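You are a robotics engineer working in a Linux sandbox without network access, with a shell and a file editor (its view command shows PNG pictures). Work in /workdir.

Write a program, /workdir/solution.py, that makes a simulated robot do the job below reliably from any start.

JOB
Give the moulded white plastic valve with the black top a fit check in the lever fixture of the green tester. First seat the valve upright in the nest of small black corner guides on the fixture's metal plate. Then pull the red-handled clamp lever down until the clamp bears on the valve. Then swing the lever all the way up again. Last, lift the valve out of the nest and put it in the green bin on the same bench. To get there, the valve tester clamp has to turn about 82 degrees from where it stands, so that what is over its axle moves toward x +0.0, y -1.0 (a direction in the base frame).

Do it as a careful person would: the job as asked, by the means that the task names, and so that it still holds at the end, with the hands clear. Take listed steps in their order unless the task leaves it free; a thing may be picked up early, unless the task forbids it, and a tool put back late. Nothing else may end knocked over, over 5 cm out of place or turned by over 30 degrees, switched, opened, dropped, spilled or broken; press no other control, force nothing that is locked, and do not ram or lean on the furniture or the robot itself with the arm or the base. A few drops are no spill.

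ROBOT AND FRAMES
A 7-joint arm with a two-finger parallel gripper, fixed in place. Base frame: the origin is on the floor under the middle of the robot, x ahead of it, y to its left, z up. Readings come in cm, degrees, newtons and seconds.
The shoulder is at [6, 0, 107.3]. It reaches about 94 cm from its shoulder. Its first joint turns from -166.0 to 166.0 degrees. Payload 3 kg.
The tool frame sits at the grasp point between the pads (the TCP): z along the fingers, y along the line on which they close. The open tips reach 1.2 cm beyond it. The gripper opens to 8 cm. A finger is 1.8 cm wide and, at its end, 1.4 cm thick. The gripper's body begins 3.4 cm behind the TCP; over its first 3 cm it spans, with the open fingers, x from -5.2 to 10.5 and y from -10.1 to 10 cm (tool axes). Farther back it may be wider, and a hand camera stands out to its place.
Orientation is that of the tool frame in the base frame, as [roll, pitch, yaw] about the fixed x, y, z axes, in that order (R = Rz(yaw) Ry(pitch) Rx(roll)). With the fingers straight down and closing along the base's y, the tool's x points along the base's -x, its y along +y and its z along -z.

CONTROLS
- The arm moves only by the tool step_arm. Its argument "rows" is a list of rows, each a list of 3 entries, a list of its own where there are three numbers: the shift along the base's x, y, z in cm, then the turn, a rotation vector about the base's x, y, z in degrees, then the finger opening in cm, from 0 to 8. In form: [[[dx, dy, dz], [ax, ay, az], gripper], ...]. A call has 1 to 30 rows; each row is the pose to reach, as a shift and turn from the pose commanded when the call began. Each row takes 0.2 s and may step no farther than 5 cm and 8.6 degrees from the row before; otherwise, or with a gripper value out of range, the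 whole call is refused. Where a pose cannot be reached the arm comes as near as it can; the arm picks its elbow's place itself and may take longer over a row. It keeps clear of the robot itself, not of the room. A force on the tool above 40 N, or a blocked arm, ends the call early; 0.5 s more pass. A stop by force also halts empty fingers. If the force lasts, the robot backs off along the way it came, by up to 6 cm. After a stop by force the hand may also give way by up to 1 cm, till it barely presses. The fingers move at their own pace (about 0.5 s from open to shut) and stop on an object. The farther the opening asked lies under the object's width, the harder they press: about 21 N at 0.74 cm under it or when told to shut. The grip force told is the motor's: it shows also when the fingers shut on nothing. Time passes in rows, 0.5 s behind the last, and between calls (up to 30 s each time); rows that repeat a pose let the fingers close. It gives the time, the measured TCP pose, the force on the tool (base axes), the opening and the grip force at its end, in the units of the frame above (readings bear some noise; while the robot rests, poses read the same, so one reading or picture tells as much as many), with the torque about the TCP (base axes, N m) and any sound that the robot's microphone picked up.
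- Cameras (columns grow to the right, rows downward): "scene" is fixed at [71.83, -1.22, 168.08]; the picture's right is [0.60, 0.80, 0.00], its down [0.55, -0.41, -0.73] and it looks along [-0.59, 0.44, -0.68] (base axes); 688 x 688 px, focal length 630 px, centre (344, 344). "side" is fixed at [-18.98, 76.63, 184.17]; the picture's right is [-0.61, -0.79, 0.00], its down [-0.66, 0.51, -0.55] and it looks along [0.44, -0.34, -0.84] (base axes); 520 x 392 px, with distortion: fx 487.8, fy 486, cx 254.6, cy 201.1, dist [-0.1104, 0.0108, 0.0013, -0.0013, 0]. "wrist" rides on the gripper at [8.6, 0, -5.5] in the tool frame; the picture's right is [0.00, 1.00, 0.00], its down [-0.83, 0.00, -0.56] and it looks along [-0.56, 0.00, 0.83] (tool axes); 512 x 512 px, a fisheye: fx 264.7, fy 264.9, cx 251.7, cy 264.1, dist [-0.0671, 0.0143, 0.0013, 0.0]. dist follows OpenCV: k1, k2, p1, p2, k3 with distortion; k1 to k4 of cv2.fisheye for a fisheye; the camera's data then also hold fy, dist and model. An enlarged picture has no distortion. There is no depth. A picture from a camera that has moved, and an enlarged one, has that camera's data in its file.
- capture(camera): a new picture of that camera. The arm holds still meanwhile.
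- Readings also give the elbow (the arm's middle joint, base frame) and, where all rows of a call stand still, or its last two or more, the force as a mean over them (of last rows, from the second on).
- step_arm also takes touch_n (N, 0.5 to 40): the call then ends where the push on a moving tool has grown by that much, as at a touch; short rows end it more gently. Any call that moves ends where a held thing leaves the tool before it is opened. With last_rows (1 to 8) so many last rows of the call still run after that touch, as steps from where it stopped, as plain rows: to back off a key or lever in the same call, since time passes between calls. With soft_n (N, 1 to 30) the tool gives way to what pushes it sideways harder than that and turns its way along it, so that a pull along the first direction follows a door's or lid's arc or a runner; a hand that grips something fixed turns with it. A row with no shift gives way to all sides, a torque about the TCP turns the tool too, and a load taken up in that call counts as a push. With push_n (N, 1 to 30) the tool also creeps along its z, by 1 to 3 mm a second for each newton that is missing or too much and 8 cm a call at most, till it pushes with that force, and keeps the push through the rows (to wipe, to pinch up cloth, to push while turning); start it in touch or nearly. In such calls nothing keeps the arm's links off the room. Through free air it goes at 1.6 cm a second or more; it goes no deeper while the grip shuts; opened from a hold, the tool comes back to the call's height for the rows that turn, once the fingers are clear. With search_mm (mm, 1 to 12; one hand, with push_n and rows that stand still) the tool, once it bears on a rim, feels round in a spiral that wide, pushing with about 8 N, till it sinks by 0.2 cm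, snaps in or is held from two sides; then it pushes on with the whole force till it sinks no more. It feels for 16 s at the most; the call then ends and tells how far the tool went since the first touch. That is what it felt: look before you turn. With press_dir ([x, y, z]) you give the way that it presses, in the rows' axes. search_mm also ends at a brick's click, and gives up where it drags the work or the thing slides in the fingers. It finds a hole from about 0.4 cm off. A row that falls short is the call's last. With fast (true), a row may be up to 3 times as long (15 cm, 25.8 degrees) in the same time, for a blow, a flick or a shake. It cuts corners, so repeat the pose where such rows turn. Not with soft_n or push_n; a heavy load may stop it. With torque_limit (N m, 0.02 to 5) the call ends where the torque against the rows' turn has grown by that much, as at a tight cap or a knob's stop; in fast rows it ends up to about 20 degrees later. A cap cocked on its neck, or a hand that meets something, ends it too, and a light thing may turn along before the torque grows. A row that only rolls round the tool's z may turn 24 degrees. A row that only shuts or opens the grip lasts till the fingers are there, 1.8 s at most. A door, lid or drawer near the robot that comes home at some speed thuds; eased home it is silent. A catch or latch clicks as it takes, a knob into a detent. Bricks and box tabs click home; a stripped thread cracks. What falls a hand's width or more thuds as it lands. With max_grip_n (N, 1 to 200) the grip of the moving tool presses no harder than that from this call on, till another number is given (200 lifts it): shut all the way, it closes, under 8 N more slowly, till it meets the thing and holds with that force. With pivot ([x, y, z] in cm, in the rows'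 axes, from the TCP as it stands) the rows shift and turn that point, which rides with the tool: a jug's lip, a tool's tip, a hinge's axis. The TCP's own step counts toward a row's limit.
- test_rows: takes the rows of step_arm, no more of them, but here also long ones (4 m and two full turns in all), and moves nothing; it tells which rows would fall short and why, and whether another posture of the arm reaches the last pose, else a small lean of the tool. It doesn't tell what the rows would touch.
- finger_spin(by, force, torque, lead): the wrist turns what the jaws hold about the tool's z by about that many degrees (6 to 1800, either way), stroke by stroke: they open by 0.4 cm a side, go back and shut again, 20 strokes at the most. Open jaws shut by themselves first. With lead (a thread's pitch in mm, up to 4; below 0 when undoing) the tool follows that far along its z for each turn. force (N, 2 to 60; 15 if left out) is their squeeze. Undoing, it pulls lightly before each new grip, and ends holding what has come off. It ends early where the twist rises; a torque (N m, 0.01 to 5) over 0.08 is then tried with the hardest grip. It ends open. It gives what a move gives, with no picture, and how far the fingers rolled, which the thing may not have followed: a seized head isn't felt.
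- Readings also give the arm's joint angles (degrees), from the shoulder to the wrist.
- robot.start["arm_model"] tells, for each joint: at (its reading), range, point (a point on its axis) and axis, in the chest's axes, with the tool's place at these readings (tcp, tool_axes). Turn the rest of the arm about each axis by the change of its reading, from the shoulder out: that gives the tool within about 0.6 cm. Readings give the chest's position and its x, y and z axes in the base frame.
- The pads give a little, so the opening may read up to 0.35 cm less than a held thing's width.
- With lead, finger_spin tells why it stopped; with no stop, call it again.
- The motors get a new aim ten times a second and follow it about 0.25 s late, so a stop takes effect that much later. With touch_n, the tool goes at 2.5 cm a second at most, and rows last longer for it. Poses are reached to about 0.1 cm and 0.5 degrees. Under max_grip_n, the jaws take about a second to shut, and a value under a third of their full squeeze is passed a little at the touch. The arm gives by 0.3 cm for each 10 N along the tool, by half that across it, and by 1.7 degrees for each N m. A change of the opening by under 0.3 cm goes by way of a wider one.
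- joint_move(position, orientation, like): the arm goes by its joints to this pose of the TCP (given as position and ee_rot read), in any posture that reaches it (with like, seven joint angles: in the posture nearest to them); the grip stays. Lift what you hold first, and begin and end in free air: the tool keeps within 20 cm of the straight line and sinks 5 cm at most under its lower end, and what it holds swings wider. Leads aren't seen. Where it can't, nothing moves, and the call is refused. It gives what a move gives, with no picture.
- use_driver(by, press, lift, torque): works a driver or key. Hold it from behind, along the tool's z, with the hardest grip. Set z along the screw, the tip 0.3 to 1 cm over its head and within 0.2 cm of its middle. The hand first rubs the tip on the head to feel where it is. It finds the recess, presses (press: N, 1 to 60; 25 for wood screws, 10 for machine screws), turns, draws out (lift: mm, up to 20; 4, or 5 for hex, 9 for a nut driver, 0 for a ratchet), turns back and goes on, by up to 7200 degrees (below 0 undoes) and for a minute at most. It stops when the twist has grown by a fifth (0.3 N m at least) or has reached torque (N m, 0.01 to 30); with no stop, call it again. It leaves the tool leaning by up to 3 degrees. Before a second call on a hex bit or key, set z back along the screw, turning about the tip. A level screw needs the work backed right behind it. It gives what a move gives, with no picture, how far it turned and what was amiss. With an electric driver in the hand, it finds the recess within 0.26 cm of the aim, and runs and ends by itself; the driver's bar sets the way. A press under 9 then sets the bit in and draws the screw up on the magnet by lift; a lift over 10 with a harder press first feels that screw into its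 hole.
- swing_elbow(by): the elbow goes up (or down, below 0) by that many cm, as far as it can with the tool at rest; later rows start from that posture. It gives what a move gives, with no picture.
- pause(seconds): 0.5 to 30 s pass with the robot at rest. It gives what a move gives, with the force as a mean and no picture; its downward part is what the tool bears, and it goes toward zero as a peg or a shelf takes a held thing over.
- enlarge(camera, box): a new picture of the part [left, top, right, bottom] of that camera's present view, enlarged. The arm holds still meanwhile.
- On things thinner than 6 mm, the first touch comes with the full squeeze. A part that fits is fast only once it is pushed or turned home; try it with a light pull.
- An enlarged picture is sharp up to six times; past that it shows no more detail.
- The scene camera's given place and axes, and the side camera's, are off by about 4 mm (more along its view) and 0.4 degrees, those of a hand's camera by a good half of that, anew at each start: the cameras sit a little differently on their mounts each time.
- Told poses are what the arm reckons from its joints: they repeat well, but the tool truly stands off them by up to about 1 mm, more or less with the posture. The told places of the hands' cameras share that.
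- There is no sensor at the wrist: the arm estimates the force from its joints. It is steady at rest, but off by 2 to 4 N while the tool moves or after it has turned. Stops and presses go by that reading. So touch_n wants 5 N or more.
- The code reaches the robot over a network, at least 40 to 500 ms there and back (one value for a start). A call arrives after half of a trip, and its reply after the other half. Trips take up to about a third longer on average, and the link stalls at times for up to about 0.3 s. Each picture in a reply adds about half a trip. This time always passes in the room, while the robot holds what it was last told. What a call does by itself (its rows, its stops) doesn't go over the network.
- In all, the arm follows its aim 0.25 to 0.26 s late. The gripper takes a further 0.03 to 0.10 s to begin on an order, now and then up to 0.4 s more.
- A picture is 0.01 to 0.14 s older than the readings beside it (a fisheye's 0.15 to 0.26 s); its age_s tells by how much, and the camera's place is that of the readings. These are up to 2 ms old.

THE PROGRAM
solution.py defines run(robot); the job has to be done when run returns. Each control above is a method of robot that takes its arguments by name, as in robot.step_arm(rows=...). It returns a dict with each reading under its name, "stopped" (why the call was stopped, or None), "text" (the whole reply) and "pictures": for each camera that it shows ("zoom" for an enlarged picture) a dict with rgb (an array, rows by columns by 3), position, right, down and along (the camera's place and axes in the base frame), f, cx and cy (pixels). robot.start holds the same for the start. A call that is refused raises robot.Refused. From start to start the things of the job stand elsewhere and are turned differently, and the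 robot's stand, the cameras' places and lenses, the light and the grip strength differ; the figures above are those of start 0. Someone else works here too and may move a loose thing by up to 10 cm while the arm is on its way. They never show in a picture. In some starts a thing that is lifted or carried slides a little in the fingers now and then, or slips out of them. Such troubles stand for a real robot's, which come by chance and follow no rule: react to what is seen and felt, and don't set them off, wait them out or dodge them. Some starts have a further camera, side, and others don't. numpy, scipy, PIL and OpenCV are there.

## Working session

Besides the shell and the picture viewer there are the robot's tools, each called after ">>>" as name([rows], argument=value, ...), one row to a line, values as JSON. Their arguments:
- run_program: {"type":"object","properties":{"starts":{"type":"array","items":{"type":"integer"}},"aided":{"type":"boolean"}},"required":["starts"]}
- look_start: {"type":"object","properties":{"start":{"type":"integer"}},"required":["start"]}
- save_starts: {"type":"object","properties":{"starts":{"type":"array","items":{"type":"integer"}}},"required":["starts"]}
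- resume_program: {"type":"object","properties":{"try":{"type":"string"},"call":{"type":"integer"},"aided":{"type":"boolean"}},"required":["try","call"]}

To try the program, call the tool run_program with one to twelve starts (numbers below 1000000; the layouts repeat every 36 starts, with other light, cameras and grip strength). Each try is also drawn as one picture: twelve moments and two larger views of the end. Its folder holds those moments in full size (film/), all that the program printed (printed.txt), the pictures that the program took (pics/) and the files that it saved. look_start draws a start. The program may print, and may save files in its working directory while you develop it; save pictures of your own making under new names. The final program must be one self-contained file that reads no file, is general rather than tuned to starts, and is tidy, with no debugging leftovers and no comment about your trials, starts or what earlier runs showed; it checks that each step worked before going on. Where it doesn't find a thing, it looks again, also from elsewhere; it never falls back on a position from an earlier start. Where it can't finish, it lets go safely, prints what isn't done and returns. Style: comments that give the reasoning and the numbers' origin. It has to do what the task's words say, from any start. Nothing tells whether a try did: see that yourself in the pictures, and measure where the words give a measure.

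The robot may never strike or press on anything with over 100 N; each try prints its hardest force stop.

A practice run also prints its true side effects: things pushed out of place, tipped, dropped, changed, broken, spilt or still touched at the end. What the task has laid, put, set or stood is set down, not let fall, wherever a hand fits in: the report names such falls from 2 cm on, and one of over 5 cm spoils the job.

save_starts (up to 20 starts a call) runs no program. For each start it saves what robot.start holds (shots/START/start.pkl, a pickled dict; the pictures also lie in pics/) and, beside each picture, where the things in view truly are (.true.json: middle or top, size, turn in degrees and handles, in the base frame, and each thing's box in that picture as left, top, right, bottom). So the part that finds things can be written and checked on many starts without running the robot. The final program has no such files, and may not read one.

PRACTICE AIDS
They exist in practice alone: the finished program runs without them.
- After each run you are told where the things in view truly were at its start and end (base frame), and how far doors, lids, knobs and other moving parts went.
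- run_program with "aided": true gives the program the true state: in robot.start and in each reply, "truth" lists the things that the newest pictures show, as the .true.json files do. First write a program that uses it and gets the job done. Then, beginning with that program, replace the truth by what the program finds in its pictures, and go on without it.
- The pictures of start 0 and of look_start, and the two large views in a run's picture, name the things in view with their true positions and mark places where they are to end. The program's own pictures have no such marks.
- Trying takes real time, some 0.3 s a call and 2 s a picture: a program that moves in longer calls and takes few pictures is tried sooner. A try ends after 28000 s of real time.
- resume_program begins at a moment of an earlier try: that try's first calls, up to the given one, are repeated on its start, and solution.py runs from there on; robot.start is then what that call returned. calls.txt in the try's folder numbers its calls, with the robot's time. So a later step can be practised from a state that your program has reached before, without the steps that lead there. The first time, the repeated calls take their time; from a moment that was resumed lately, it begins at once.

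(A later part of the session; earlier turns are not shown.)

```bash
cd /workdir; cat > tabulate.py <<'E'
import json,pickle,glob,sys
for i in range(40):
    s=pickle.load(open(f'shots/{i}/start.pkl','rb'))
    T={}
    for c in s['pictures']:
        for t in json.load(open(f'shots/{i}/pics/000_{c}.true.json'))['things']:
            T.setdefault(t['name'],t)
    print(i,'pos',s['position'],s['ee_rot'],'chest',s['chest position'],'scene',s['pictures']['scene']['position'],s['pictures']['scene']['f'],s['pictures']['scene']['rgb'].shape, list(s['pictures']))
    for n,t in T.items():
        print('    ',n,{k:v for k,v in t.items() if k not in('name','box','moves')})
E
python3 tabulate.py
```

```text
0 pos [-16.69, 37.52, 126.69] [179.8, 0.0, -180.0] chest [0.02, 0.02, 107.32] scene [ 71.83  -1.22 168.08] 629.6 (688, 688, 3) ['scene', 'wrist', 'side']
     solenoid valve {'centre': [19.6, 35.3, 88.3], 'size': [8.4, 3.4, 6.6], 'yaw': -67.0, 'tilt': 0, 'foot_top_z': [85.0, 91.6]}
     valve tester nest {'top': [20.0, 68.0, 87.0], 'size': [10.0, 5.0], 'yaw': 0.0}
     valve tester clamp {'centre': [20.0, 74.5, 106.8], 'handles': [[20.0, 74.0, 112.8]], 'axis': [-1.0, 0.0, 0.0], 'pivot': [20.0, 75.5, 95.8], 'now': 85.0, 'shut_open': [-3.0, 85.0]}
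     parts bin {'centre': [44.5, 46.1, 88.0], 'size': [14.0, 20.0, 6.0], 'yaw': -47.0, 'tilt': 0, 'foot_top_z': [85.0, 91.0]}
     hose cuff {'centre': [3.1, 43.0, 87.7], 'size': [4.4, 4.3, 5.5], 'yaw': 90.0, 'tilt': 0, 'foot_top_z': [85.0, 90.5]}
1 pos [2.6, 42.11, 132.56] [-179.9, 0.0, -180.0] chest [0.0, -0.0, 107.3] scene [ 69.52 -14.44 180.3 ] 639.6 (688, 688, 3) ['scene', 'wrist', 'side']
     solenoid valve {'centre': [24.0, 29.7, 88.3], 'size': [8.4, 3.4, 6.6], 'yaw': 29.0, 'tilt': 0, 'foot_top_z': [85.0, 91.6]}
     valve tester nest {'top': [20.0, 63.0, 87.0], 'size': [10.0, 5.0], 'yaw': 0.0}
     valve tester clamp {'centre': [20.0, 69.5, 106.8], 'handles': [[20.0, 69.0, 112.8]], 'axis': [-1.0, 0.0, 0.0], 'pivot': [20.0, 70.5, 95.8], 'now': 85.0, 'shut_open': [-3.0, 85.0]}
     parts bin {'centre': [68.7, 43.9, 88.0], 'size': [14.0, 20.0, 6.0], 'yaw': -123.0, 'tilt': 0, 'foot_top_z': [85.0, 91.0]}
2 pos [47.14, 6.43, 132.41] [180.0, 0.0, 180.0] chest [-0.0, -0.01, 107.3] scene [ 34.72  79.05 163.95] 760.9 (688, 688, 3) ['scene', 'wrist', 'side']
     solenoid valve {'centre': [43.4, 21.1, 88.3], 'size': [8.4, 3.4, 6.6], 'yaw': -126.0, 'tilt': 0, 'foot_top_z': [85.0, 91.6]}
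     valve tester nest {'top': [58.7, 37.5, 87.0], 'size': [10.0, 5.0], 'yaw': -45.0}
     valve tester clamp {'centre': [63.3, 42.0, 106.8], 'handles': [[62.9, 41.7, 112.8]], 'axis': [-0.71, 0.71, 0.0], 'pivot': [64.0, 42.8, 95.8], 'now': 85.0, 'shut_open': [-3.0, 85.0]}
     parts bin {'centre': [49.8, 9.2, 88.0], 'size': [14.0, 20.0, 6.0], 'yaw': 150.0, 'tilt': 0, 'foot_top_z': [85.0, 91.0]}
     valve tester power switch {'centre': [64.8, 19.9, 95.0], 'handles': [[64.3, 19.4, 95.0]], 'axis': [0.71, 0.71, 0.0], 'pivot': [65.5, 20.7, 95.0], 'now': 90.0, 'shut_open': [0.0, 90.0]}
     valve tester air dial {'centre': [70.3, 14.4, 95.0], 'handles': [[69.8, 13.9, 95.0]], 'axis': [0.71, 0.71, 0.0], 'pivot': [71.1, 15.2, 95.0], 'now': 0.0, 'shut_open': [0.0, 120.0]}
3 pos [7.6, 53.04, 131.79] [-179.9, 0.0, 179.9] chest [-0.0, 0.0, 107.29] scene [ 77.9  -10.46 176.99] 677.6 (688, 688, 3) ['scene', 'wrist', 'side']
     solenoid valve {'centre': [7.4, 29.6, 88.3], 'size': [8.4, 3.4, 6.6], 'yaw': 97.0, 'tilt': 0, 'foot_top_z': [85.0, 91.6]}
     valve tester nest {'top': [15.0, 63.0, 87.0], 'size': [10.0, 5.0], 'yaw': 0.0}
     valve tester clamp {'centre': [15.0, 69.5, 106.8], 'handles': [[15.0, 69.0, 112.8]], 'axis': [-1.0, 0.0, 0.0], 'pivot': [15.0, 70.5, 95.8], 'now': 85.0, 'shut_open': [-3.0, 85.0]}
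     parts bin {'centre': [56.9, 42.7, 88.0], 'size': [14.0, 20.0, 6.0], 'yaw': -75.0, 'tilt': 0, 'foot_top_z': [85.0, 91.0]}
     water strainer {'centre': [28.4, 82.2, 148.5], 'size': [8.0, 4.6, 6.4], 'yaw': -3.0, 'tilt': 0, 'foot_top_z': [145.3, 151.7]}
     valve tester power switch {'centre': [31.7, 54.9, 95.0], 'handles': [[31.7, 54.2, 95.0]], 'axis': [0.0, 1.0, 0.0], 'pivot': [31.7, 56.0, 95.0], 'now': 90.0, 'shut_open': [0.0, 90.0]}
     valve tester left sealing cup {'centre': [8.0, 63.0, 88.7], 'axis': [1.0, 0.0, 0.0], 'now': -0.0, 'shut_open': [0.0, 2.6]}
4 pos [47.67, -14.63, 135.9] [179.9, 0.0, 179.9] chest [-0.0, 0.01, 107.31] scene [-22.64  91.45 167.86] 945.1 (688, 688, 3) ['scene', 'wrist', 'side']
     solenoid valve {'centre': [33.2, 20.6, 88.3], 'size': [8.4, 3.4, 6.6], 'yaw': -129.0, 'tilt': 0, 'foot_top_z': [85.0, 91.6]}
     valve tester nest {'top': [62.2, 26.9, 87.0], 'size': [10.0, 5.0], 'yaw': -45.0}
     valve tester clamp {'centre': [66.8, 31.4, 106.8], 'handles': [[66.5, 31.1, 112.8]], 'axis': [-0.71, 0.71, 0.0], 'pivot': [67.5, 32.2, 95.8], 'now': 85.0, 'shut_open': [-3.0, 85.0]}
     parts bin {'centre': [49.6, 3.0, 88.0], 'size': [14.0, 20.0, 6.0], 'yaw': -94.0, 'tilt': 0, 'foot_top_z': [85.0, 91.0]}
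5 pos [38.74, -22.91, 127.01] [-180.0, 0.0, 180.0] chest [-0.01, 0.01, 107.29] scene [  6.28  58.13 168.23] 714.0 (688, 688, 3) ['scene', 'wrist', 'side']
     solenoid valve {'centre': [39.3, 17.0, 88.3], 'size': [8.4, 3.4, 6.6], 'yaw': 119.0, 'tilt': 0, 'foot_top_z': [85.0, 91.6]}
     valve tester nest {'top': [73.0, 20.0, 87.0], 'size': [10.0, 5.0], 'yaw': -90.0}
     valve tester clamp {'centre': [79.5, 20.0, 106.8], 'handles': [[79.0, 20.0, 112.8]], 'axis': [0.0, 1.0, 0.0], 'pivot': [80.5, 20.0, 95.8], 'now': 85.0, 'shut_open': [-3.0, 85.0]}
     parts bin {'centre': [50.0, -8.4, 88.0], 'size': [14.0, 20.0, 6.0], 'yaw': 85.0, 'tilt': 0, 'foot_top_z': [85.0, 91.0]}
     valve tester start button {'centre': [65.4, -12.3, 95.0], 'handles': [[64.9, -12.3, 95.0]], 'axis': [1.0, 0.0, 0.0], 'now': -0.0, 'shut_open': [0.0, 0.4]}
6 pos [-4.66, 41.78, 123.82] [180.0, 0.0, 180.0] chest [-0.01, 0.02, 107.3] scene [ 83.47 -36.5  193.37] 890.2 (688, 688, 3) ['scene', 'wrist', 'side']
     solenoid valve {'centre': [28.9, 36.8, 88.3], 'size': [8.4, 3.4, 6.6], 'yaw': -102.0, 'tilt': 0, 'foot_top_z': [85.0, 91.6]}
     valve tester nest {'top': [20.0, 63.0, 87.0], 'size': [10.0, 5.0], 'yaw': 0.0}
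     valve tester clamp {'centre': [20.0, 69.5, 106.8], 'handles': [[20.0, 69.0, 112.8]], 'axis': [-1.0, 0.0, 0.0], 'pivot': [20.0, 70.5, 95.8], 'now': 85.0, 'shut_open': [-3.0, 85.0]}
     parts bin {'centre': [57.0, 39.8, 88.0], 'size': [14.0, 20.0, 6.0], 'yaw': 26.0, 'tilt': 0, 'foot_top_z': [85.0, 91.0]}
     hose cuff {'centre': [15.0, 38.0, 87.7], 'size': [4.4, 4.3, 5.5], 'yaw': 90.0, 'tilt': 0, 'foot_top_z': [85.0, 90.5]}
     valve tester left sealing cup {'centre': [13.0, 63.0, 88.7], 'axis': [1.0, 0.0, 0.0], 'now': -0.0, 'shut_open': [0.0, 2.6]}
7 pos [3.6, 49.4, 128.84] [180.0, 0.0, 180.0] chest [-0.01, 0.0, 107.3] scene [ 59.39 -14.91 162.14] 661.1 (688, 688, 3) ['scene', 'wrist', 'side']
     solenoid valve {'centre': [11.2, 43.1, 88.3], 'size': [8.4, 3.4, 6.6], 'yaw': -31.0, 'tilt': 0, 'foot_top_z': [85.0, 91.6]}
     valve tester nest {'top': [15.0, 63.0, 87.0], 'size': [10.0, 5.0], 'yaw': 0.0}
     valve tester clamp {'centre': [15.0, 69.5, 106.8], 'handles': [[15.0, 69.0, 112.8]], 'axis': [-1.0, 0.0, 0.0], 'pivot': [15.0, 70.5, 95.8], 'now': 85.0, 'shut_open': [-3.0, 85.0]}
     parts bin {'centre': [47.4, 43.9, 88.0], 'size': [14.0, 20.0, 6.0], 'yaw': -9.0, 'tilt': 0, 'foot_top_z': [85.0, 91.0]}
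     valve tester left sealing cup {'centre': [8.0, 63.0, 88.7], 'axis': [1.0, 0.0, 0.0], 'now': -0.0, 'shut_open': [0.0, 2.6]}
     valve tester power switch {'centre': [31.7, 54.9, 95.0], 'handles': [[31.7, 54.2, 95.0]], 'axis': [0.0, 1.0, 0.0], 'pivot': [31.7, 56.0, 95.0], 'now': 90.0, 'shut_open': [0.0, 90.0]}
     hose cuff {'centre': [1.0, 32.4, 87.7], 'size': [4.4, 4.3, 5.5], 'yaw': 90.0, 'tilt': 0, 'foot_top_z': [85.0, 90.5]}
8 pos [30.57, 34.44, 129.31] [-180.0, 0.0, 180.0] chest [-0.01, 0.01, 107.3] scene [-11.85  80.32 167.93] 789.4 (688, 688, 3) ['scene', 'wrist', 'side']
     solenoid valve {'centre': [32.8, 30.6, 88.3], 'size': [8.4, 3.4, 6.6], 'yaw': -148.0, 'tilt': 0, 'foot_top_z': [85.0, 91.6]}
     valve tester nest {'top': [25.0, 63.0, 87.0], 'size': [10.0, 5.0], 'yaw': 0.0}
     valve tester clamp {'centre': [25.0, 69.5, 106.8], 'handles': [[25.0, 69.0, 112.8]], 'axis': [-1.0, 0.0, 0.0], 'pivot': [25.0, 70.5, 95.8], 'now': 85.0, 'shut_open': [-3.0, 85.0]}
     parts bin {'centre': [56.4, 41.1, 88.0], 'size': [14.0, 20.0, 6.0], 'yaw': 43.0, 'tilt': 0, 'foot_top_z': [85.0, 91.0]}
     valve tester power switch {'centre': [41.7, 54.9, 95.0], 'handles': [[41.7, 54.2, 95.0]], 'axis': [0.0, 1.0, 0.0], 'pivot': [41.7, 56.0, 95.0], 'now': 90.0, 'shut_open': [0.0, 90.0]}
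     hose cuff {'centre': [16.2, 38.0, 87.7], 'size': [4.4, 4.3, 5.5], 'yaw': 90.0, 'tilt': 0, 'foot_top_z': [85.0, 90.5]}
     valve tester air dial {'centre': [49.5, 54.9, 95.0], 'handles': [[49.5, 54.2, 95.0]], 'axis': [0.0, 1.0, 0.0], 'pivot': [49.5, 56.0, 95.0], 'now': 0.0, 'shut_open': [0.0, 120.0]}
9 pos [51.92, -2.31, 134.87] [-180.0, 0.0, 180.0] chest [0.02, -0.02, 107.3] scene [-33.57 -84.86 193.69] 856.7 (688, 688, 3) ['scene', 'wrist', 'side']
     solenoid valve {'centre': [41.8, -9.2, 88.3], 'size': [8.4, 3.4, 6.6], 'yaw': 119.0, 'tilt': 0, 'foot_top_z': [85.0, 91.6]}
     valve tester nest {'top': [63.0, -20.0, 87.0], 'size': [10.0, 5.0], 'yaw': -90.0}
     valve tester clamp {'centre': [69.5, -20.0, 106.8], 'handles': [[69.0, -20.0, 112.8]], 'axis': [0.0, 1.0, 0.0], 'pivot': [70.5, -20.0, 95.8], 'now': 85.0, 'shut_open': [-3.0, 85.0]}
     parts bin {'centre': [32.8, -54.6, 88.0], 'size': [14.0, 20.0, 6.0], 'yaw': 177.0, 'tilt': 0, 'foot_top_z': [85.0, 91.0]}
10 pos [-12.89, 46.78, 123.8] [-180.0, 0.0, -179.9] chest [0.0, -0.0, 107.29] scene [-34.32  94.51 211.57] 945.1 (688, 688, 3) ['scene', 'wrist', 'side']
     solenoid valve {'centre': [15.7, 40.0, 88.3], 'size': [8.4, 3.4, 6.6], 'yaw': -112.0, 'tilt': 0, 'foot_top_z': [85.0, 91.6]}
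     valve tester nest {'top': [20.0, 68.0, 87.0], 'size': [10.0, 5.0], 'yaw': 0.0}
     valve tester clamp {'centre': [20.0, 74.5, 106.8], 'handles': [[20.0, 74.0, 112.8]], 'axis': [-1.0, 0.0, 0.0], 'pivot': [20.0, 75.5, 95.8], 'now': 85.0, 'shut_open': [-3.0, 85.0]}
     parts bin {'centre': [56.9, 44.7, 88.0], 'size': [14.0, 20.0, 6.0], 'yaw': -170.0, 'tilt': 0, 'foot_top_z': [85.0, 91.0]}
     hose cuff {'centre': [2.9, 43.0, 87.7], 'size': [4.4, 4.3, 5.5], 'yaw': 90.0, 'tilt': 0, 'foot_top_z': [85.0, 90.5]}
     cable offcut {'centre': [-36.0, 46.0, 85.4], 'corners': [[-56.1, 45.7, 85.4], [-16.0, 46.3, 85.4], [-16.0, 46.3, 85.4], [-56.1, 45.7, 85.4]], 'top_z': 85.4}
11 pos [-7.53, 40.38, 125.84] [179.9, 0.1, 180.0] chest [0.01, -0.0, 107.31] scene [ 74.12  66.99 183.38] 685.3 (688, 688, 3) ['scene', 'wrist', 'side']
     solenoid valve {'centre': [28.7, 32.9, 88.3], 'size': [8.4, 3.4, 6.6], 'yaw': 174.0, 'tilt': 0, 'foot_top_z': [85.0, 91.6]}
     valve tester nest {'top': [20.0, 68.0, 87.0], 'size': [10.0, 5.0], 'yaw': 0.0}
     valve tester clamp {'centre': [20.0, 74.5, 106.8], 'handles': [[20.0, 74.0, 112.8]], 'axis': [-1.0, 0.0, 0.0], 'pivot': [20.0, 75.5, 95.8], 'now': 85.0, 'shut_open': [-3.0, 85.0]}
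     parts bin {'centre': [53.0, 42.2, 88.0], 'size': [14.0, 20.0, 6.0], 'yaw': -72.0, 'tilt': 0, 'foot_top_z': [85.0, 91.0]}
     hose cuff {'centre': [14.8, 43.0, 87.7], 'size': [4.4, 4.3, 5.5], 'yaw': 90.0, 'tilt': 0, 'foot_top_z': [85.0, 90.5]}
12 pos [-12.71, 35.92, 123.86] [179.9, -0.1, -179.8] chest [0.03, -0.01, 107.29] scene [ 83.11 -15.41 213.34] 843.0 (688, 688, 3) ['scene', 'wrist', 'side']
     solenoid valve {'centre': [22.2, 32.3, 88.3], 'size': [8.4, 3.4, 6.6], 'yaw': -160.0, 'tilt': 0, 'foot_top_z': [85.0, 91.6]}
     valve tester nest {'top': [15.0, 63.0, 87.0], 'size': [10.0, 5.0], 'yaw': 0.0}
     valve tester clamp {'centre': [15.0, 69.5, 106.8], 'handles': [[15.0, 69.0, 112.8]], 'axis': [-1.0, 0.0, 0.0], 'pivot': [15.0, 70.5, 95.8], 'now': 85.0, 'shut_open': [-3.0, 85.0]}
     parts bin {'centre': [57.8, 41.7, 88.0], 'size': [14.0, 20.0, 6.0], 'yaw': 120.0, 'tilt': 0, 'foot_top_z': [85.0, 91.0]}
     hose cuff {'centre': [9.7, 38.0, 87.7], 'size': [4.4, 4.3, 5.5], 'yaw': 90.0, 'tilt': 0, 'foot_top_z': [85.0, 90.5]}
13 pos [25.74, 38.37, 127.27] [180.0, -0.1, 180.0] chest [0.01, -0.01, 107.29] scene [-34.02  50.61 177.39] 566.4 (688, 688, 3) ['scene', 'wrist', 'side']
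     solenoid valve {'centre': [0.5, 32.4, 88.3], 'size': [8.4, 3.4, 6.6], 'yaw': 87.0, 'tilt': 0, 'foot_top_z': [85.0, 91.6]}
     valve tester nest {'top': [15.0, 63.0, 87.0], 'size': [10.0, 5.0], 'yaw': 0.0}
     valve tester clamp {'centre': [15.0, 69.5, 106.8], 'handles': [[15.0, 69.0, 112.8]], 'axis': [-1.0, 0.0, 0.0], 'pivot': [15.0, 70.5, 95.8], 'now': 85.0, 'shut_open': [-3.0, 85.0]}
     parts bin {'centre': [32.4, 38.1, 88.0], 'size': [14.0, 20.0, 6.0], 'yaw': -12.0, 'tilt': 0, 'foot_top_z': [85.0, 91.0]}
     valve tester power switch {'centre': [31.7, 54.9, 95.0], 'handles': [[31.7, 54.2, 95.0]], 'axis': [0.0, 1.0, 0.0], 'pivot': [31.7, 56.0, 95.0], 'now': 90.0, 'shut_open': [0.0, 90.0]}
     valve tester air dial {'centre': [39.5, 54.9, 95.0], 'handles': [[39.5, 54.2, 95.0]], 'axis': [0.0, 1.0, 0.0], 'pivot': [39.5, 56.0, 95.0], 'now': 0.0, 'shut_open': [0.0, 120.0]}
     valve tester start button {'centre': [47.3, 55.4, 95.0], 'handles': [[47.3, 54.9, 95.0]], 'axis': [0.0, 1.0, 0.0], 'now': -0.0, 'shut_open': [0.0, 0.4]}
     hose cuff {'centre': [6.3, 38.0, 87.7], 'size': [4.4, 4.3, 5.5], 'yaw': 90.0, 'tilt': 0, 'foot_top_z': [85.0, 90.5]}
14 pos [-0.17, 48.51, 135.55] [-180.0, 0.0, -180.0] chest [-0.01, 0.0, 107.29] scene [ 70.24 -15.25 171.91] 647.4 (688, 688, 3) ['scene', 'wrist', 'side']
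     solenoid valve {'centre': [17.3, 29.1, 88.3], 'size': [8.4, 3.4, 6.6], 'yaw': 15.0, 'tilt': 0, 'foot_top_z': [85.0, 91.6]}
     valve tester nest {'top': [20.0, 63.0, 87.0], 'size': [10.0, 5.0], 'yaw': 0.0}
     valve tester clamp {'centre': [20.0, 69.5, 106.8], 'handles': [[20.0, 69.0, 112.8]], 'axis': [-1.0, 0.0, 0.0], 'pivot': [20.0, 70.5, 95.8], 'now': 85.0, 'shut_open': [-3.0, 85.0]}
     parts bin {'centre': [56.3, 43.6, 88.0], 'size': [14.0, 20.0, 6.0], 'yaw': 57.0, 'tilt': 0, 'foot_top_z': [85.0, 91.0]}
15 pos [29.68, 42.18, 130.75] [-180.0, 0.0, -180.0] chest [0.0, 0.0, 107.31] scene [-15.52  59.61 179.89] 644.7 (688, 688, 3) ['scene', 'wrist', 'side']
     solenoid valve {'centre': [22.3, 33.7, 88.3], 'size': [8.4, 3.4, 6.6], 'yaw': -82.0, 'tilt': 0, 'foot_top_z': [85.0, 91.6]}
     valve tester nest {'top': [20.0, 63.0, 87.0], 'size': [10.0, 5.0], 'yaw': 0.0}
     valve tester clamp {'centre': [20.0, 69.5, 106.8], 'handles': [[20.0, 69.0, 112.8]], 'axis': [-1.0, 0.0, 0.0], 'pivot': [20.0, 70.5, 95.8], 'now': 85.0, 'shut_open': [-3.0, 85.0]}
     parts bin {'centre': [41.3, 40.3, 88.0], 'size': [14.0, 20.0, 6.0], 'yaw': -173.0, 'tilt': 0, 'foot_top_z': [85.0, 91.0]}
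     valve tester power switch {'centre': [36.7, 54.9, 95.0], 'handles': [[36.7, 54.2, 95.0]], 'axis': [0.0, 1.0, 0.0], 'pivot': [36.7, 56.0, 95.0], 'now': 90.0, 'shut_open': [0.0, 90.0]}
     valve tester air dial {'centre': [44.5, 54.9, 95.0], 'handles': [[44.5, 54.2, 95.0]], 'axis': [0.0, 1.0, 0.0], 'pivot': [44.5, 56.0, 95.0], 'now': 0.0, 'shut_open': [0.0, 120.0]}
     water strainer {'centre': [33.4, 82.2, 148.5], 'size': [8.0, 4.6, 6.4], 'yaw': -3.0, 'tilt': 0, 'foot_top_z': [145.3, 151.7]}
     valve tester start button {'centre': [52.3, 55.4, 95.0], 'handles': [[52.3, 54.9, 95.0]], 'axis': [0.0, 1.0, 0.0], 'now': -0.0, 'shut_open': [0.0, 0.4]}
16 pos [40.81, 16.78, 136.52] [-180.0, 0.1, -179.9] chest [0.01, -0.02, 107.3] scene [120.98  -3.32 173.85] 945.1 (688, 688, 3) ['scene', 'wrist', 'side']
< truncated lines 109-146 >
...[-11.0, 41.3, 85.4], [-51.1, 40.7, 85.4]], 'top_z': 85.4}
     solder station {'centre': [-25.0, 67.2, 91.8], 'size': [21.0, 14.6, 13.5], 'yaw': 0.0, 'tilt': 0, 'foot_top_z': [85.0, 98.5]}
     hose cuff {'centre': [6.8, 38.0, 87.7], 'size': [4.4, 4.3, 5.5], 'yaw': 90.0, 'tilt': 0, 'foot_top_z': [85.0, 90.5]}
22 pos [50.03, 24.96, 131.55] [-180.0, 0.0, -180.0] chest [-0.01, -0.0, 107.29] scene [-23.33  76.2  158.83] 710.7 (688, 688, 3) ['scene', 'wrist', 'side']
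     solenoid valve {'centre': [33.2, 36.2, 88.3], 'size': [8.4, 3.4, 6.6], 'yaw': -155.0, 'tilt': 0, 'foot_top_z': [85.0, 91.6]}
     valve tester nest {'top': [25.0, 63.0, 87.0], 'size': [10.0, 5.0], 'yaw': 0.0}
     valve tester clamp {'centre': [25.0, 69.5, 106.8], 'handles': [[25.0, 69.0, 112.8]], 'axis': [-1.0, 0.0, 0.0], 'pivot': [25.0, 70.5, 95.8], 'now': 85.0, 'shut_open': [-3.0, 85.0]}
     parts bin {'centre': [51.5, 42.9, 88.0], 'size': [14.0, 20.0, 6.0], 'yaw': -169.0, 'tilt': 0, 'foot_top_z': [85.0, 91.0]}
23 pos [39.69, 11.11, 127.29] [-180.0, 0.0, 180.0] chest [0.01, -0.02, 107.3] scene [-26.43  98.66 197.51] 896.7 (688, 688, 3) ['scene', 'wrist', 'side']
     solenoid valve {'centre': [11.0, 45.9, 88.3], 'size': [8.4, 3.4, 6.6], 'yaw': 113.0, 'tilt': 0, 'foot_top_z': [85.0, 91.6]}
     valve tester nest {'top': [44.6, 58.7, 87.0], 'size': [10.0, 5.0], 'yaw': -45.0}
     valve tester clamp {'centre': [49.1, 63.2, 106.8], 'handles': [[48.8, 62.9, 112.8]], 'axis': [-0.71, 0.71, 0.0], 'pivot': [49.9, 64.0, 95.8], 'now': 85.0, 'shut_open': [-3.0, 85.0]}
     parts bin {'centre': [32.5, 35.7, 88.0], 'size': [14.0, 20.0, 6.0], 'yaw': -32.0, 'tilt': 0, 'foot_top_z': [85.0, 91.0]}
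     valve tester air dial {'centre': [56.2, 35.6, 95.0], 'handles': [[55.7, 35.1, 95.0]], 'axis': [0.71, 0.71, 0.0], 'pivot': [56.9, 36.4, 95.0], 'now': 0.0, 'shut_open': [0.0, 120.0]}
     valve tester start button {'centre': [62.0, 30.5, 95.0], 'handles': [[61.7, 30.1, 95.0]], 'axis': [0.71, 0.71, 0.0], 'now': -0.0, 'shut_open': [0.0, 0.4]}
24 pos [39.25, 17.96, 135.25] [-179.9, -0.1, -180.0] chest [-0.01, 0.03, 107.31] scene [-30.77  48.28 165.12] 640.6 (688, 688, 3) ['scene', 'wrist', 'side']
     solenoid valve {'centre': [28.0, 43.4, 88.3], 'size': [8.4, 3.4, 6.6], 'yaw': 37.0, 'tilt': 0, 'foot_top_z': [85.0, 91.6]}
     valve tester nest {'top': [20.0, 68.0, 87.0], 'size': [10.0, 5.0], 'yaw': 0.0}
     valve tester clamp {'centre': [20.0, 74.5, 106.8], 'handles': [[20.0, 74.0, 112.8]], 'axis': [-1.0, 0.0, 0.0], 'pivot': [20.0, 75.5, 95.8], 'now': 85.0, 'shut_open': [-3.0, 85.0]}
     parts bin {'centre': [54.8, 40.8, 88.0], 'size': [14.0, 20.0, 6.0], 'yaw': 55.0, 'tilt': 0, 'foot_top_z': [85.0, 91.0]}
25 pos [-20.16, 35.78, 123.72] [180.0, 0.1, -179.9] chest [0.0, 0.0, 107.31] scene [ 64.84  14.75 176.69] 652.1 (688, 688, 3) ['scene', 'wrist', 'side']
     solenoid valve {'centre': [3.4, 38.0, 88.3], 'size': [8.4, 3.4, 6.6], 'yaw': -164.0, 'tilt': 0, 'foot_top_z': [85.0, 91.6]}
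     valve tester nest {'top': [15.0, 63.0, 87.0], 'size': [10.0, 5.0], 'yaw': 0.0}
     valve tester clamp {'centre': [15.0, 69.5, 106.8], 'handles': [[15.0, 69.0, 112.8]], 'axis': [-1.0, 0.0, 0.0], 'pivot': [15.0, 70.5, 95.8], 'now': 85.0, 'shut_open': [-3.0, 85.0]}
     parts bin {'centre': [35.6, 40.1, 88.0], 'size': [14.0, 20.0, 6.0], 'yaw': -150.0, 'tilt': 0, 'foot_top_z': [85.0, 91.0]}
     hose cuff {'centre': [1.0, 31.8, 87.7], 'size': [4.4, 4.3, 5.5], 'yaw': 90.0, 'tilt': 0, 'foot_top_z': [85.0, 90.5]}
     cable offcut {'centre': [-41.0, 34.1, 85.4], 'corners': [[-61.0, 34.8, 85.4], [-61.0, 34.8, 85.4], [-21.0, 35.1, 85.4], [-21.0, 35.1, 85.4]], 'top_z': 85.4}
26 pos [48.84, 19.77, 130.29] [180.0, 0.2, -179.9] chest [-0.0, -0.0, 107.31] scene [-19.43  83.72 167.89] 660.6 (688, 688, 3) ['scene', 'wrist', 'side']
     solenoid valve {'centre': [14.6, 30.1, 88.3], 'size': [8.4, 3.4, 6.6], 'yaw': -129.0, 'tilt': 0, 'foot_top_z': [85.0, 91.6]}
     valve tester nest {'top': [20.0, 63.0, 87.0], 'size': [10.0, 5.0], 'yaw': 0.0}
     valve tester clamp {'centre': [20.0, 69.5, 106.8], 'handles': [[20.0, 69.0, 112.8]], 'axis': [-1.0, 0.0, 0.0], 'pivot': [20.0, 70.5, 95.8], 'now': 85.0, 'shut_open': [-3.0, 85.0]}
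     parts bin {'centre': [68.9, 45.9, 88.0], 'size': [14.0, 20.0, 6.0], 'yaw': 150.0, 'tilt': 0, 'foot_top_z': [85.0, 91.0]}
27 pos [37.51, 0.71, 134.33] [180.0, 0.0, 180.0] chest [-0.03, 0.0, 107.3] scene [  8.47  53.11 157.82] 575.4 (688, 688, 3) ['scene', 'wrist', 'side']
     solenoid valve {'centre': [45.5, 6.6, 88.3], 'size': [8.4, 3.4, 6.6], 'yaw': 74.0, 'tilt': 0, 'foot_top_z': [85.0, 91.6]}
     valve tester nest {'top': [65.8, 30.4, 87.0], 'size': [10.0, 5.0], 'yaw': -45.0}
     valve tester clamp {'centre': [70.3, 35.0, 106.8], 'handles': [[70.0, 34.6, 112.8]], 'axis': [-0.71, 0.71, 0.0], 'pivot': [71.1, 35.7, 95.8], 'now': 85.0, 'shut_open': [-3.0, 85.0]}
     parts bin {'centre': [78.6, -16.8, 88.0], 'size': [14.0, 20.0, 6.0], 'yaw': 140.0, 'tilt': 0, 'foot_top_z': [85.0, 91.0]}
28 pos [51.14, -3.47, 129.93] [-180.0, 0.1, 179.9] chest [0.02, -0.0, 107.29] scene [  2.07  63.48 163.45] 704.6 (688, 688, 3) ['scene', 'wrist', 'side']
     solenoid valve {'centre': [37.1, 21.6, 88.3], 'size': [8.4, 3.4, 6.6], 'yaw': -5.0, 'tilt': 0, 'foot_top_z': [85.0, 91.6]}
     valve tester nest {'top': [58.7, 30.4, 87.0], 'size': [10.0, 5.0], 'yaw': -45.0}
     valve tester clamp {'centre': [63.3, 35.0, 106.8], 'handles': [[63.0, 34.6, 112.8]], 'axis': [-0.71, 0.71, 0.0], 'pivot': [64.0, 35.7, 95.8], 'now': 85.0, 'shut_open': [-3.0, 85.0]}
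     parts bin {'centre': [46.2, 2.2, 88.0], 'size': [14.0, 20.0, 6.0], 'yaw': -52.0, 'tilt': 0, 'foot_top_z': [85.0, 91.0]}
     valve tester power switch {'centre': [64.8, 12.9, 95.0], 'handles': [[64.3, 12.4, 95.0]], 'axis': [0.71, 0.71, 0.0], 'pivot': [65.6, 13.6, 95.0], 'now': 90.0, 'shut_open': [0.0, 90.0]}
     valve tester air dial {'centre': [70.3, 7.3, 95.0], 'handles': [[69.8, 6.8, 95.0]], 'axis': [0.71, 0.71, 0.0], 'pivot': [71.1, 8.1, 95.0], 'now': 0.0, 'shut_open': [0.0, 120.0]}
     valve tester start button {'centre': [76.2, 2.2, 95.0], 'handles': [[75.8, 1.8, 95.0]], 'axis': [0.71, 0.71, 0.0], 'now': -0.0, 'shut_open': [0.0, 0.4]}
29 pos [-0.89, 48.44, 134.12] [-180.0, 0.0, -179.9] chest [-0.0, -0.02, 107.33] scene [ 76.76 -14.29 161.49] 639.7 (688, 688, 3) ['scene', 'wrist', 'side']
     solenoid valve {'centre': [28.2, 48.2, 88.3], 'size': [8.4, 3.4, 6.6], 'yaw': -162.0, 'tilt': 0, 'foot_top_z': [85.0, 91.6]}
     valve tester nest {'top': [20.0, 68.0, 87.0], 'size': [10.0, 5.0], 'yaw': 0.0}
     valve tester clamp {'centre': [20.0, 74.5, 106.8], 'handles': [[20.0, 74.0, 112.8]], 'axis': [-1.0, 0.0, 0.0], 'pivot': [20.0, 75.5, 95.8], 'now': 85.0, 'shut_open': [-3.0, 85.0]}
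     parts bin {'centre': [61.3, 44.9, 88.0], 'size': [14.0, 20.0, 6.0], 'yaw': 156.0, 'tilt': 0, 'foot_top_z': [85.0, 91.0]}
30 pos [19.03, -32.81, 134.7] [-180.0, 0.0, 180.0] chest [-0.02, 0.01, 107.3] scene [ 77.91  73.98 171.17] 945.1 (688, 688, 3) ['scene', 'wrist', 'side']
     solenoid valve {'centre': [39.3, -3.9, 88.3], 'size': [8.4, 3.4, 6.6], 'yaw': -126.0, 'tilt': 0, 'foot_top_z': [85.0, 91.6]}
     valve tester nest {'top': [63.0, -20.0, 87.0], 'size': [10.0, 5.0], 'yaw': -90.0}
     valve tester clamp {'centre': [69.5, -20.0, 106.8], 'handles': [[69.0, -20.0, 112.8]], 'axis': [0.0, 1.0, 0.0], 'pivot': [70.5, -20.0, 95.8], 'now': 85.0, 'shut_open': [-3.0, 85.0]}
     parts bin {'centre': [41.7, -53.3, 88.0], 'size': [14.0, 20.0, 6.0], 'yaw': -75.0, 'tilt': 0, 'foot_top_z': [85.0, 91.0]}
31 pos [-10.44, 55.06, 130.54] [179.9, 0.0, 180.0] chest [0.01, -0.01, 107.3] scene [ 93.86  11.64 175.71] 585.9 (688, 688, 3) ['scene', 'wrist', 'side']
     solenoid valve {'centre': [4.0, 47.3, 88.3], 'size': [8.4, 3.4, 6.6], 'yaw': -25.0, 'tilt': 0, 'foot_top_z': [85.0, 91.6]}
     valve tester nest {'top': [20.0, 68.0, 87.0], 'size': [10.0, 5.0], 'yaw': 0.0}
     valve tester clamp {'centre': [20.0, 74.5, 106.8], 'handles': [[20.0, 74.0, 112.8]], 'axis': [-1.0, 0.0, 0.0], 'pivot': [20.0, 75.5, 95.8], 'now': 85.0, 'shut_open': [-3.0, 85.0]}
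     parts bin {'centre': [67.3, 52.0, 88.0], 'size': [14.0, 20.0, 6.0], 'yaw': 150.0, 'tilt': 0, 'foot_top_z': [85.0, 91.0]}
32 pos [46.46, 23.43, 133.22] [180.0, 0.0, 180.0] chest [0.0, -0.0, 107.31] scene [-37.72  51.4  166.17] 575.8 (688, 688, 3) ['scene', 'wrist', 'side']
     solenoid valve {'centre': [13.0, 31.2, 88.3], 'size': [8.4, 3.4, 6.6], 'yaw': 165.0, 'tilt': 0, 'foot_top_z': [85.0, 91.6]}
     valve tester nest {'top': [20.0, 63.0, 87.0], 'size': [10.0, 5.0], 'yaw': 0.0}
     valve tester clamp {'centre': [20.0, 69.5, 106.8], 'handles': [[20.0, 69.0, 112.8]], 'axis': [-1.0, 0.0, 0.0], 'pivot': [20.0, 70.5, 95.8], 'now': 85.0, 'shut_open': [-3.0, 85.0]}
     parts bin {'centre': [37.5, 38.1, 88.0], 'size': [14.0, 20.0, 6.0], 'yaw': 4.0, 'tilt': 0, 'foot_top_z': [85.0, 91.0]}
33 pos [45.92, -18.55, 134.85] [-179.9, 0.0, 179.9] chest [0.01, 0.0, 107.3] scene [  5.69  46.31 163.24] 656.3 (688, 688, 3) ['scene', 'wrist', 'side']
     solenoid valve {'centre': [40.7, 7.7, 88.3], 'size': [8.4, 3.4, 6.6], 'yaw': -119.0, 'tilt': 0, 'foot_top_z': [85.0, 91.6]}
     valve tester nest {'top': [58.7, 23.3, 87.0], 'size': [10.0, 5.0], 'yaw': -45.0}
     valve tester clamp {'centre': [63.3, 27.9, 106.8], 'handles': [[62.9, 27.6, 112.8]], 'axis': [-0.71, 0.71, 0.0], 'pivot': [64.0, 28.6, 95.8], 'now': 85.0, 'shut_open': [-3.0, 85.0]}
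     parts bin {'centre': [61.1, -19.2, 88.0], 'size': [14.0, 20.0, 6.0], 'yaw': -140.0, 'tilt': 0, 'foot_top_z': [85.0, 91.0]}
34 pos [26.93, 32.02, 134.64] [179.9, 0.0, 180.0] chest [-0.01, 0.02, 107.29] scene [ 88.68  -7.07 156.8 ] 668.0 (688, 688, 3) ['scene', 'wrist', 'side']
     solenoid valve {'centre': [15.3, 41.2, 88.3], 'size': [8.4, 3.4, 6.6], 'yaw': 56.0, 'tilt': 0, 'foot_top_z': [85.0, 91.6]}
     valve tester nest {'top': [15.0, 63.0, 87.0], 'size': [10.0, 5.0], 'yaw': 0.0}
     valve tester clamp {'centre': [15.0, 69.5, 106.8], 'handles': [[15.0, 69.0, 112.8]], 'axis': [-1.0, 0.0, 0.0], 'pivot': [15.0, 70.5, 95.8], 'now': 85.0, 'shut_open': [-3.0, 85.0]}
     parts bin {'centre': [54.8, 46.1, 88.0], 'size': [14.0, 20.0, 6.0], 'yaw': 172.0, 'tilt': 0, 'foot_top_z': [85.0, 91.0]}
35 pos [24.38, 39.0, 128.75] [180.0, 0.0, 180.0] chest [0.02, -0.01, 107.29] scene [ 90.88 -13.44 156.14] 639.8 (688, 688, 3) ['scene', 'wrist', 'side']
     solenoid valve {'centre': [10.8, 29.6, 88.3], 'size': [8.4, 3.4, 6.6], 'yaw': 161.0, 'tilt': 0, 'foot_top_z': [85.0, 91.6]}
     valve tester nest {'top': [15.0, 63.0, 87.0], 'size': [10.0, 5.0], 'yaw': 0.0}
     valve tester clamp {'centre': [15.0, 69.5, 106.8], 'handles': [[15.0, 69.0, 112.8]], 'axis': [-1.0, 0.0, 0.0], 'pivot': [15.0, 70.5, 95.8], 'now': 85.0, 'shut_open': [-3.0, 85.0]}
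     parts bin {'centre': [51.5, 35.4, 88.0], 'size': [14.0, 20.0, 6.0], 'yaw': 111.0, 'tilt': 0, 'foot_top_z': [85.0, 91.0]}
     valve tester power switch {'centre': [31.7, 54.9, 95.0], 'handles': [[31.7, 54.2, 95.0]], 'axis': [0.0, 1.0, 0.0], 'pivot': [31.7, 56.0, 95.0], 'now': 90.0, 'shut_open': [0.0, 90.0]}
     valve tester air dial {'centre': [39.5, 54.9, 95.0], 'handles': [[39.5, 54.2, 95.0]], 'axis': [0.0, 1.0, 0.0], 'pivot': [39.5, 56.0, 95.0], 'now': 0.0, 'shut_open': [0.0, 120.0]}
     valve tester start button {'centre': [47.3, 55.4, 95.0], 'handles': [[47.3, 54.9, 95.0]], 'axis': [0.0, 1.0, 0.0], 'now': -0.0, 'shut_open': [0.0, 0.4]}
36 pos [34.1, 22.78, 128.51] [180.0, 0.0, 180.0] chest [-0.02, 0.0, 107.3] scene [-19.44  92.28 159.6 ] 775.2 (688, 688, 3) ['scene', 'wrist', 'side']
     solenoid valve {'centre': [19.6, 35.3, 88.3], 'size': [8.4, 3.4, 6.6], 'yaw': -67.0, 'tilt': 0, 'foot_top_z': [85.0, 91.6]}
     valve tester nest {'top': [20.0, 68.0, 87.0], 'size': [10.0, 5.0], 'yaw': 0.0}
     valve tester clamp {'centre': [20.0, 74.5, 106.8], 'handles': [[20.0, 74.0, 112.8]], 'axis': [-1.0, 0.0, 0.0], 'pivot': [20.0, 75.5, 95.8], 'now': 85.0, 'shut_open': [-3.0, 85.0]}
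     parts bin {'centre': [44.5, 46.1, 88.0], 'size': [14.0, 20.0, 6.0], 'yaw': -47.0, 'tilt': 0, 'foot_top_z': [85.0, 91.0]}
37 pos [41.42, 29.07, 126.22] [180.0, 0.0, -180.0] chest [-0.0, 0.0, 107.33] scene [-23.82  45.65 173.78] 563.5 (688, 688, 3) ['scene', 'wrist', 'side']
     solenoid valve {'centre': [24.0, 29.7, 88.3], 'size': [8.4, 3.4, 6.6], 'yaw': 29.0, 'tilt': 0, 'foot_top_z': [85.0, 91.6]}
     valve tester nest {'top': [20.0, 63.0, 87.0], 'size': [10.0, 5.0], 'yaw': 0.0}
     valve tester clamp {'centre': [20.0, 69.5, 106.8], 'handles': [[20.0, 69.0, 112.8]], 'axis': [-1.0, 0.0, 0.0], 'pivot': [20.0, 70.5, 95.8], 'now': 85.0, 'shut_open': [-3.0, 85.0]}
     parts bin {'centre': [68.7, 43.9, 88.0], 'size': [14.0, 20.0, 6.0], 'yaw': -123.0, 'tilt': 0, 'foot_top_z': [85.0, 91.0]}
     valve tester air dial {'centre': [44.5, 54.9, 95.0], 'handles': [[44.5, 54.2, 95.0]], 'axis': [0.0, 1.0, 0.0], 'pivot': [44.5, 56.0, 95.0], 'now': 0.0, 'shut_open': [0.0, 120.0]}
     valve tester power switch {'centre': [36.7, 54.9, 95.0], 'handles': [[36.7, 54.2, 95.0]], 'axis': [0.0, 1.0, 0.0], 'pivot': [36.7, 56.0, 95.0], 'now': 90.0, 'shut_open': [0.0, 90.0]}
     valve tester start button {'centre': [52.3, 55.4, 95.0], 'handles': [[52.3, 54.9, 95.0]], 'axis': [0.0, 1.0, 0.0], 'now': -0.0, 'shut_open': [0.0, 0.4]}
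38 pos [34.12, 25.11, 128.63] [180.0, 0.0, 180.0] chest [0.0, -0.01, 107.3] scene [  3.17 103.53 177.3 ] 945.1 (688, 688, 3) ['scene', 'wrist', 'side']
     solenoid valve {'centre': [43.4, 21.1, 88.3], 'size': [8.4, 3.4, 6.6], 'yaw': -126.0, 'tilt': 0, 'foot_top_z': [85.0, 91.6]}
     valve tester nest {'top': [58.7, 37.5, 87.0], 'size': [10.0, 5.0], 'yaw': -45.0}
     valve tester clamp {'centre': [63.3, 42.0, 106.8], 'handles': [[63.0, 41.7, 112.8]], 'axis': [-0.71, 0.71, 0.0], 'pivot': [64.0, 42.8, 95.8], 'now': 85.0, 'shut_open': [-3.0, 85.0]}
     parts bin {'centre': [49.8, 9.2, 88.0], 'size': [14.0, 20.0, 6.0], 'yaw': 150.0, 'tilt': 0, 'foot_top_z': [85.0, 91.0]}
     hose cuff {'centre': [28.6, 27.2, 87.7], 'size': [4.4, 4.3, 5.5], 'yaw': 45.0, 'tilt': 0, 'foot_top_z': [85.0, 90.5]}
39 pos [40.82, 23.63, 135.55] [-179.9, 0.0, 180.0] chest [0.0, 0.0, 107.31] scene [-32.77  59.26 172.69] 560.2 (688, 688, 3) ['scene', 'wrist', 'side']
     solenoid valve {'centre': [7.4, 29.6, 88.3], 'size': [8.4, 3.4, 6.6], 'yaw': 97.0, 'tilt': 0, 'foot_top_z': [85.0, 91.6]}
     valve tester nest {'top': [15.0, 63.0, 87.0], 'size': [10.0, 5.0], 'yaw': 0.0}
     valve tester clamp {'centre': [15.0, 69.5, 106.8], 'handles': [[15.0, 69.0, 112.8]], 'axis': [-1.0, 0.0, 0.0], 'pivot': [15.0, 70.5, 95.8], 'now': 85.0, 'shut_open': [-3.0, 85.0]}
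     parts bin {'centre': [56.9, 42.7, 88.0], 'size': [14.0, 20.0, 6.0], 'yaw': -75.0, 'tilt': 0, 'foot_top_z': [85.0, 91.0]}
```

```bash
cd /workdir; cat > tab2.py <<'E'
import json,pickle,glob,sys,numpy as np
def truth(i):
    s=pickle.load(open(f'shots/{i}/start.pkl','rb'))
    T={}
    for c in s['pictures']:
        for t in json.load(open(f'shots/{i}/pics/000_{c}.true.json'))['things']:
            T.setdefault(t['name'],t)
    return s,T
if __name__=='__main__':
  for i in range(36):
    s,T=truth(i)
    n=T['valve tester nest'];v=T['solenoid valve'];b=T['parts bin']
    a=np.radians(n['yaw']);R=np.array([[np.cos(a),np.sin(a)],[-np.sin(a),np.cos(a)]])
    loc=lambda p:np.round(R@(np.array(p[:2])-n['top'][:2]),1)
    h=T.get('hose cuff')
    print(i,'nest',n['top'][:2],n['yaw'],'d=%.0f'%np.hypot(n['top'][0]-6,n['top'][1]),'robot',loc([6,0]),'valve',loc(v['centre']),v['yaw']-n['yaw'],'bin',loc(b['centre']),b['yaw']-n['yaw'],'d=%.0f'%np.hypot(b['centre'][0]-6,b['centre'][1]),'cuff',loc(h['centre']) if h else None)
E
python3 tab2.py
python3 - <<'E'
from PIL import Image
for k in range(3):
    W=Image.new('RGB',(4*460,3*460))
    for j in range(12):
        W.paste(Image.open(f'/workdir/shots/{k*12+j}/pics/000_scene.png').resize((460,460),Image.LANCZOS),((j%4)*460,(j//4)*460))
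    W.save(f'/tmp/m{k}.png')
E
```

```text
0 nest [20.0, 68.0] 0.0 d=69 robot [-14. -68.] valve [ -0.4 -32.7] -67.0 bin [ 24.5 -21.9] -47.0 d=60 cuff [-16.9 -25. ]
1 nest [20.0, 63.0] 0.0 d=65 robot [-14. -63.] valve [  4.  -33.3] 29.0 bin [ 48.7 -19.1] -123.0 d=77 cuff None
2 nest [58.7, 37.5] -45.0 d=65 robot [-10.7 -63.8] valve [  0.8 -22.4] -81.0 bin [ 13.7 -26.3] 195.0 d=45 cuff None
3 nest [15.0, 63.0] 0.0 d=64 robot [ -9. -63.] valve [ -7.6 -33.4] 97.0 bin [ 41.9 -20.3] -75.0 d=66 cuff None
4 nest [62.2, 26.9] -45.0 d=62 robot [-20.7 -58.8] valve [-16.1 -25. ] -84.0 bin [  8.  -25.8] -49.0 d=44 cuff None
5 nest [73.0, 20.0] -90.0 d=70 robot [ 20. -67.] valve [  3.  -33.7] 209.0 bin [ 28.4 -23. ] 175.0 d=45 cuff None
6 nest [20.0, 63.0] 0.0 d=65 robot [-14. -63.] valve [  8.9 -26.2] -102.0 bin [ 37.  -23.2] 26.0 d=65 cuff [ -5. -25.]
7 nest [15.0, 63.0] 0.0 d=64 robot [ -9. -63.] valve [ -3.8 -19.9] -31.0 bin [ 32.4 -19.1] -9.0 d=60 cuff [-14.  -30.6]
8 nest [25.0, 63.0] 0.0 d=66 robot [-19. -63.] valve [  7.8 -32.4] -148.0 bin [ 31.4 -21.9] 43.0 d=65 cuff [ -8.8 -25. ]
9 nest [63.0, -20.0] -90.0 d=60 robot [-20. -57.] valve [-10.8 -21.2] 209.0 bin [ 34.6 -30.2] 267.0 d=61 cuff None
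10 nest [20.0, 68.0] 0.0 d=69 robot [-14. -68.] valve [ -4.3 -28. ] -112.0 bin [ 36.9 -23.3] -170.0 d=68 cuff [-17.1 -25. ]
11 nest [20.0, 68.0] 0.0 d=69 robot [-14. -68.] valve [  8.7 -35.1] 174.0 bin [ 33.  -25.8] -72.0 d=63 cuff [ -5.2 -25. ]
12 nest [15.0, 63.0] 0.0 d=64 robot [ -9. -63.] valve [  7.2 -30.7] -160.0 bin [ 42.8 -21.3] 120.0 d=66 cuff [ -5.3 -25. ]
13 nest [15.0, 63.0] 0.0 d=64 robot [ -9. -63.] valve [-14.5 -30.6] 87.0 bin [ 17.4 -24.9] -12.0 d=46 cuff [ -8.7 -25. ]
14 nest [20.0, 63.0] 0.0 d=65 robot [-14. -63.] valve [ -2.7 -33.9] 15.0 bin [ 36.3 -19.4] 57.0 d=67 cuff None
15 nest [20.0, 63.0] 0.0 d=65 robot [-14. -63.] valve [  2.3 -29.3] -82.0 bin [ 21.3 -22.7] -173.0 d=54 cuff None
16 nest [25.0, 63.0] 0.0 d=66 robot [-19. -63.] valve [ -6.1 -30. ] 178.0 bin [ 18.5 -24.2] -164.0 d=54 cuff None
17 nest [20.0, 63.0] 0.0 d=65 robot [-14. -63.] valve [  2.1 -33.7] -20.0 bin [ 19.8 -17.9] 3.0 d=56 cuff None
18 nest [20.0, 63.0] 0.0 d=65 robot [-14. -63.] valve [-10.3 -24.1] -122.0 bin [ 17.7 -26.3] 164.0 d=48 cuff None
19 nest [20.0, 63.0] 0.0 d=65 robot [-14. -63.] valve [ -2.  -33.8] -19.0 bin [ 40.1 -19.9] -40.0 d=69 cuff [-14.  -29.3]
20 nest [20.0, 63.0] 0.0 d=65 robot [-14. -63.] valve [  0.6 -27.3] -16.0 bin [ 22.4 -21.8] -85.0 d=55 cuff None
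21 nest [25.0, 63.0] 0.0 d=66 robot [-19. -63.] valve [-17.4 -33.6] 117.0 bin [ 18.8 -24.6] 110.0 d=54 cuff [-18.2 -25. ]
22 nest [25.0, 63.0] 0.0 d=66 robot [-19. -63.] valve [  8.2 -26.8] -155.0 bin [ 26.5 -20.1] -169.0 d=63 cuff None
23 nest [44.6, 58.7] -45.0 d=70 robot [ 14.2 -68.8] valve [-14.7 -32.8] 158.0 bin [  7.7 -24.8] 13.0 d=44 cuff None
24 nest [20.0, 68.0] 0.0 d=69 robot [-14. -68.] valve [  8.  -24.6] 37.0 bin [ 34.8 -27.2] 55.0 d=64 cuff None
25 nest [15.0, 63.0] 0.0 d=64 robot [ -9. -63.] valve [-11.6 -25. ] -164.0 bin [ 20.6 -22.9] -150.0 d=50 cuff [-14.  -31.2]
26 nest [20.0, 63.0] 0.0 d=65 robot [-14. -63.] valve [ -5.4 -32.9] -129.0 bin [ 48.9 -17.1] 150.0 d=78 cuff None
27 nest [65.8, 30.4] -45.0 d=67 robot [-20.8 -63.8] valve [  2.5 -31.2] 119.0 bin [ 42.4 -24.3] 185.0 d=75 cuff None
28 nest [58.7, 30.4] -45.0 d=61 robot [-15.8 -58.8] valve [ -9.1 -21.5] 40.0 bin [ 11.1 -28.8] -7.0 d=40 cuff None
29 nest [20.0, 68.0] 0.0 d=69 robot [-14. -68.] valve [  8.2 -19.8] -162.0 bin [ 41.3 -23.1] 156.0 d=71 cuff None
30 nest [63.0, -20.0] -90.0 d=60 robot [-20. -57.] valve [-16.1 -23.7] -36.0 bin [ 33.3 -21.3] 15.0 d=64 cuff None
31 nest [20.0, 68.0] 0.0 d=69 robot [-14. -68.] valve [-16.  -20.7] -25.0 bin [ 47.3 -16. ] 150.0 d=80 cuff None
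32 nest [20.0, 63.0] 0.0 d=65 robot [-14. -63.] valve [ -7.  -31.8] 165.0 bin [ 17.5 -24.9] 4.0 d=49 cuff None
33 nest [58.7, 23.3] -45.0 d=58 robot [-20.8 -53.7] valve [ -1.7 -23.8] -74.0 bin [ 31.7 -28.4] -95.0 d=58 cuff None
34 nest [15.0, 63.0] 0.0 d=64 robot [ -9. -63.] valve [  0.3 -21.8] 56.0 bin [ 39.8 -16.9] 172.0 d=67 cuff None
35 nest [15.0, 63.0] 0.0 d=64 robot [ -9. -63.] valve [ -4.2 -33.4] 161.0 bin [ 36.5 -27.6] 111.0 d=58 cuff None
```

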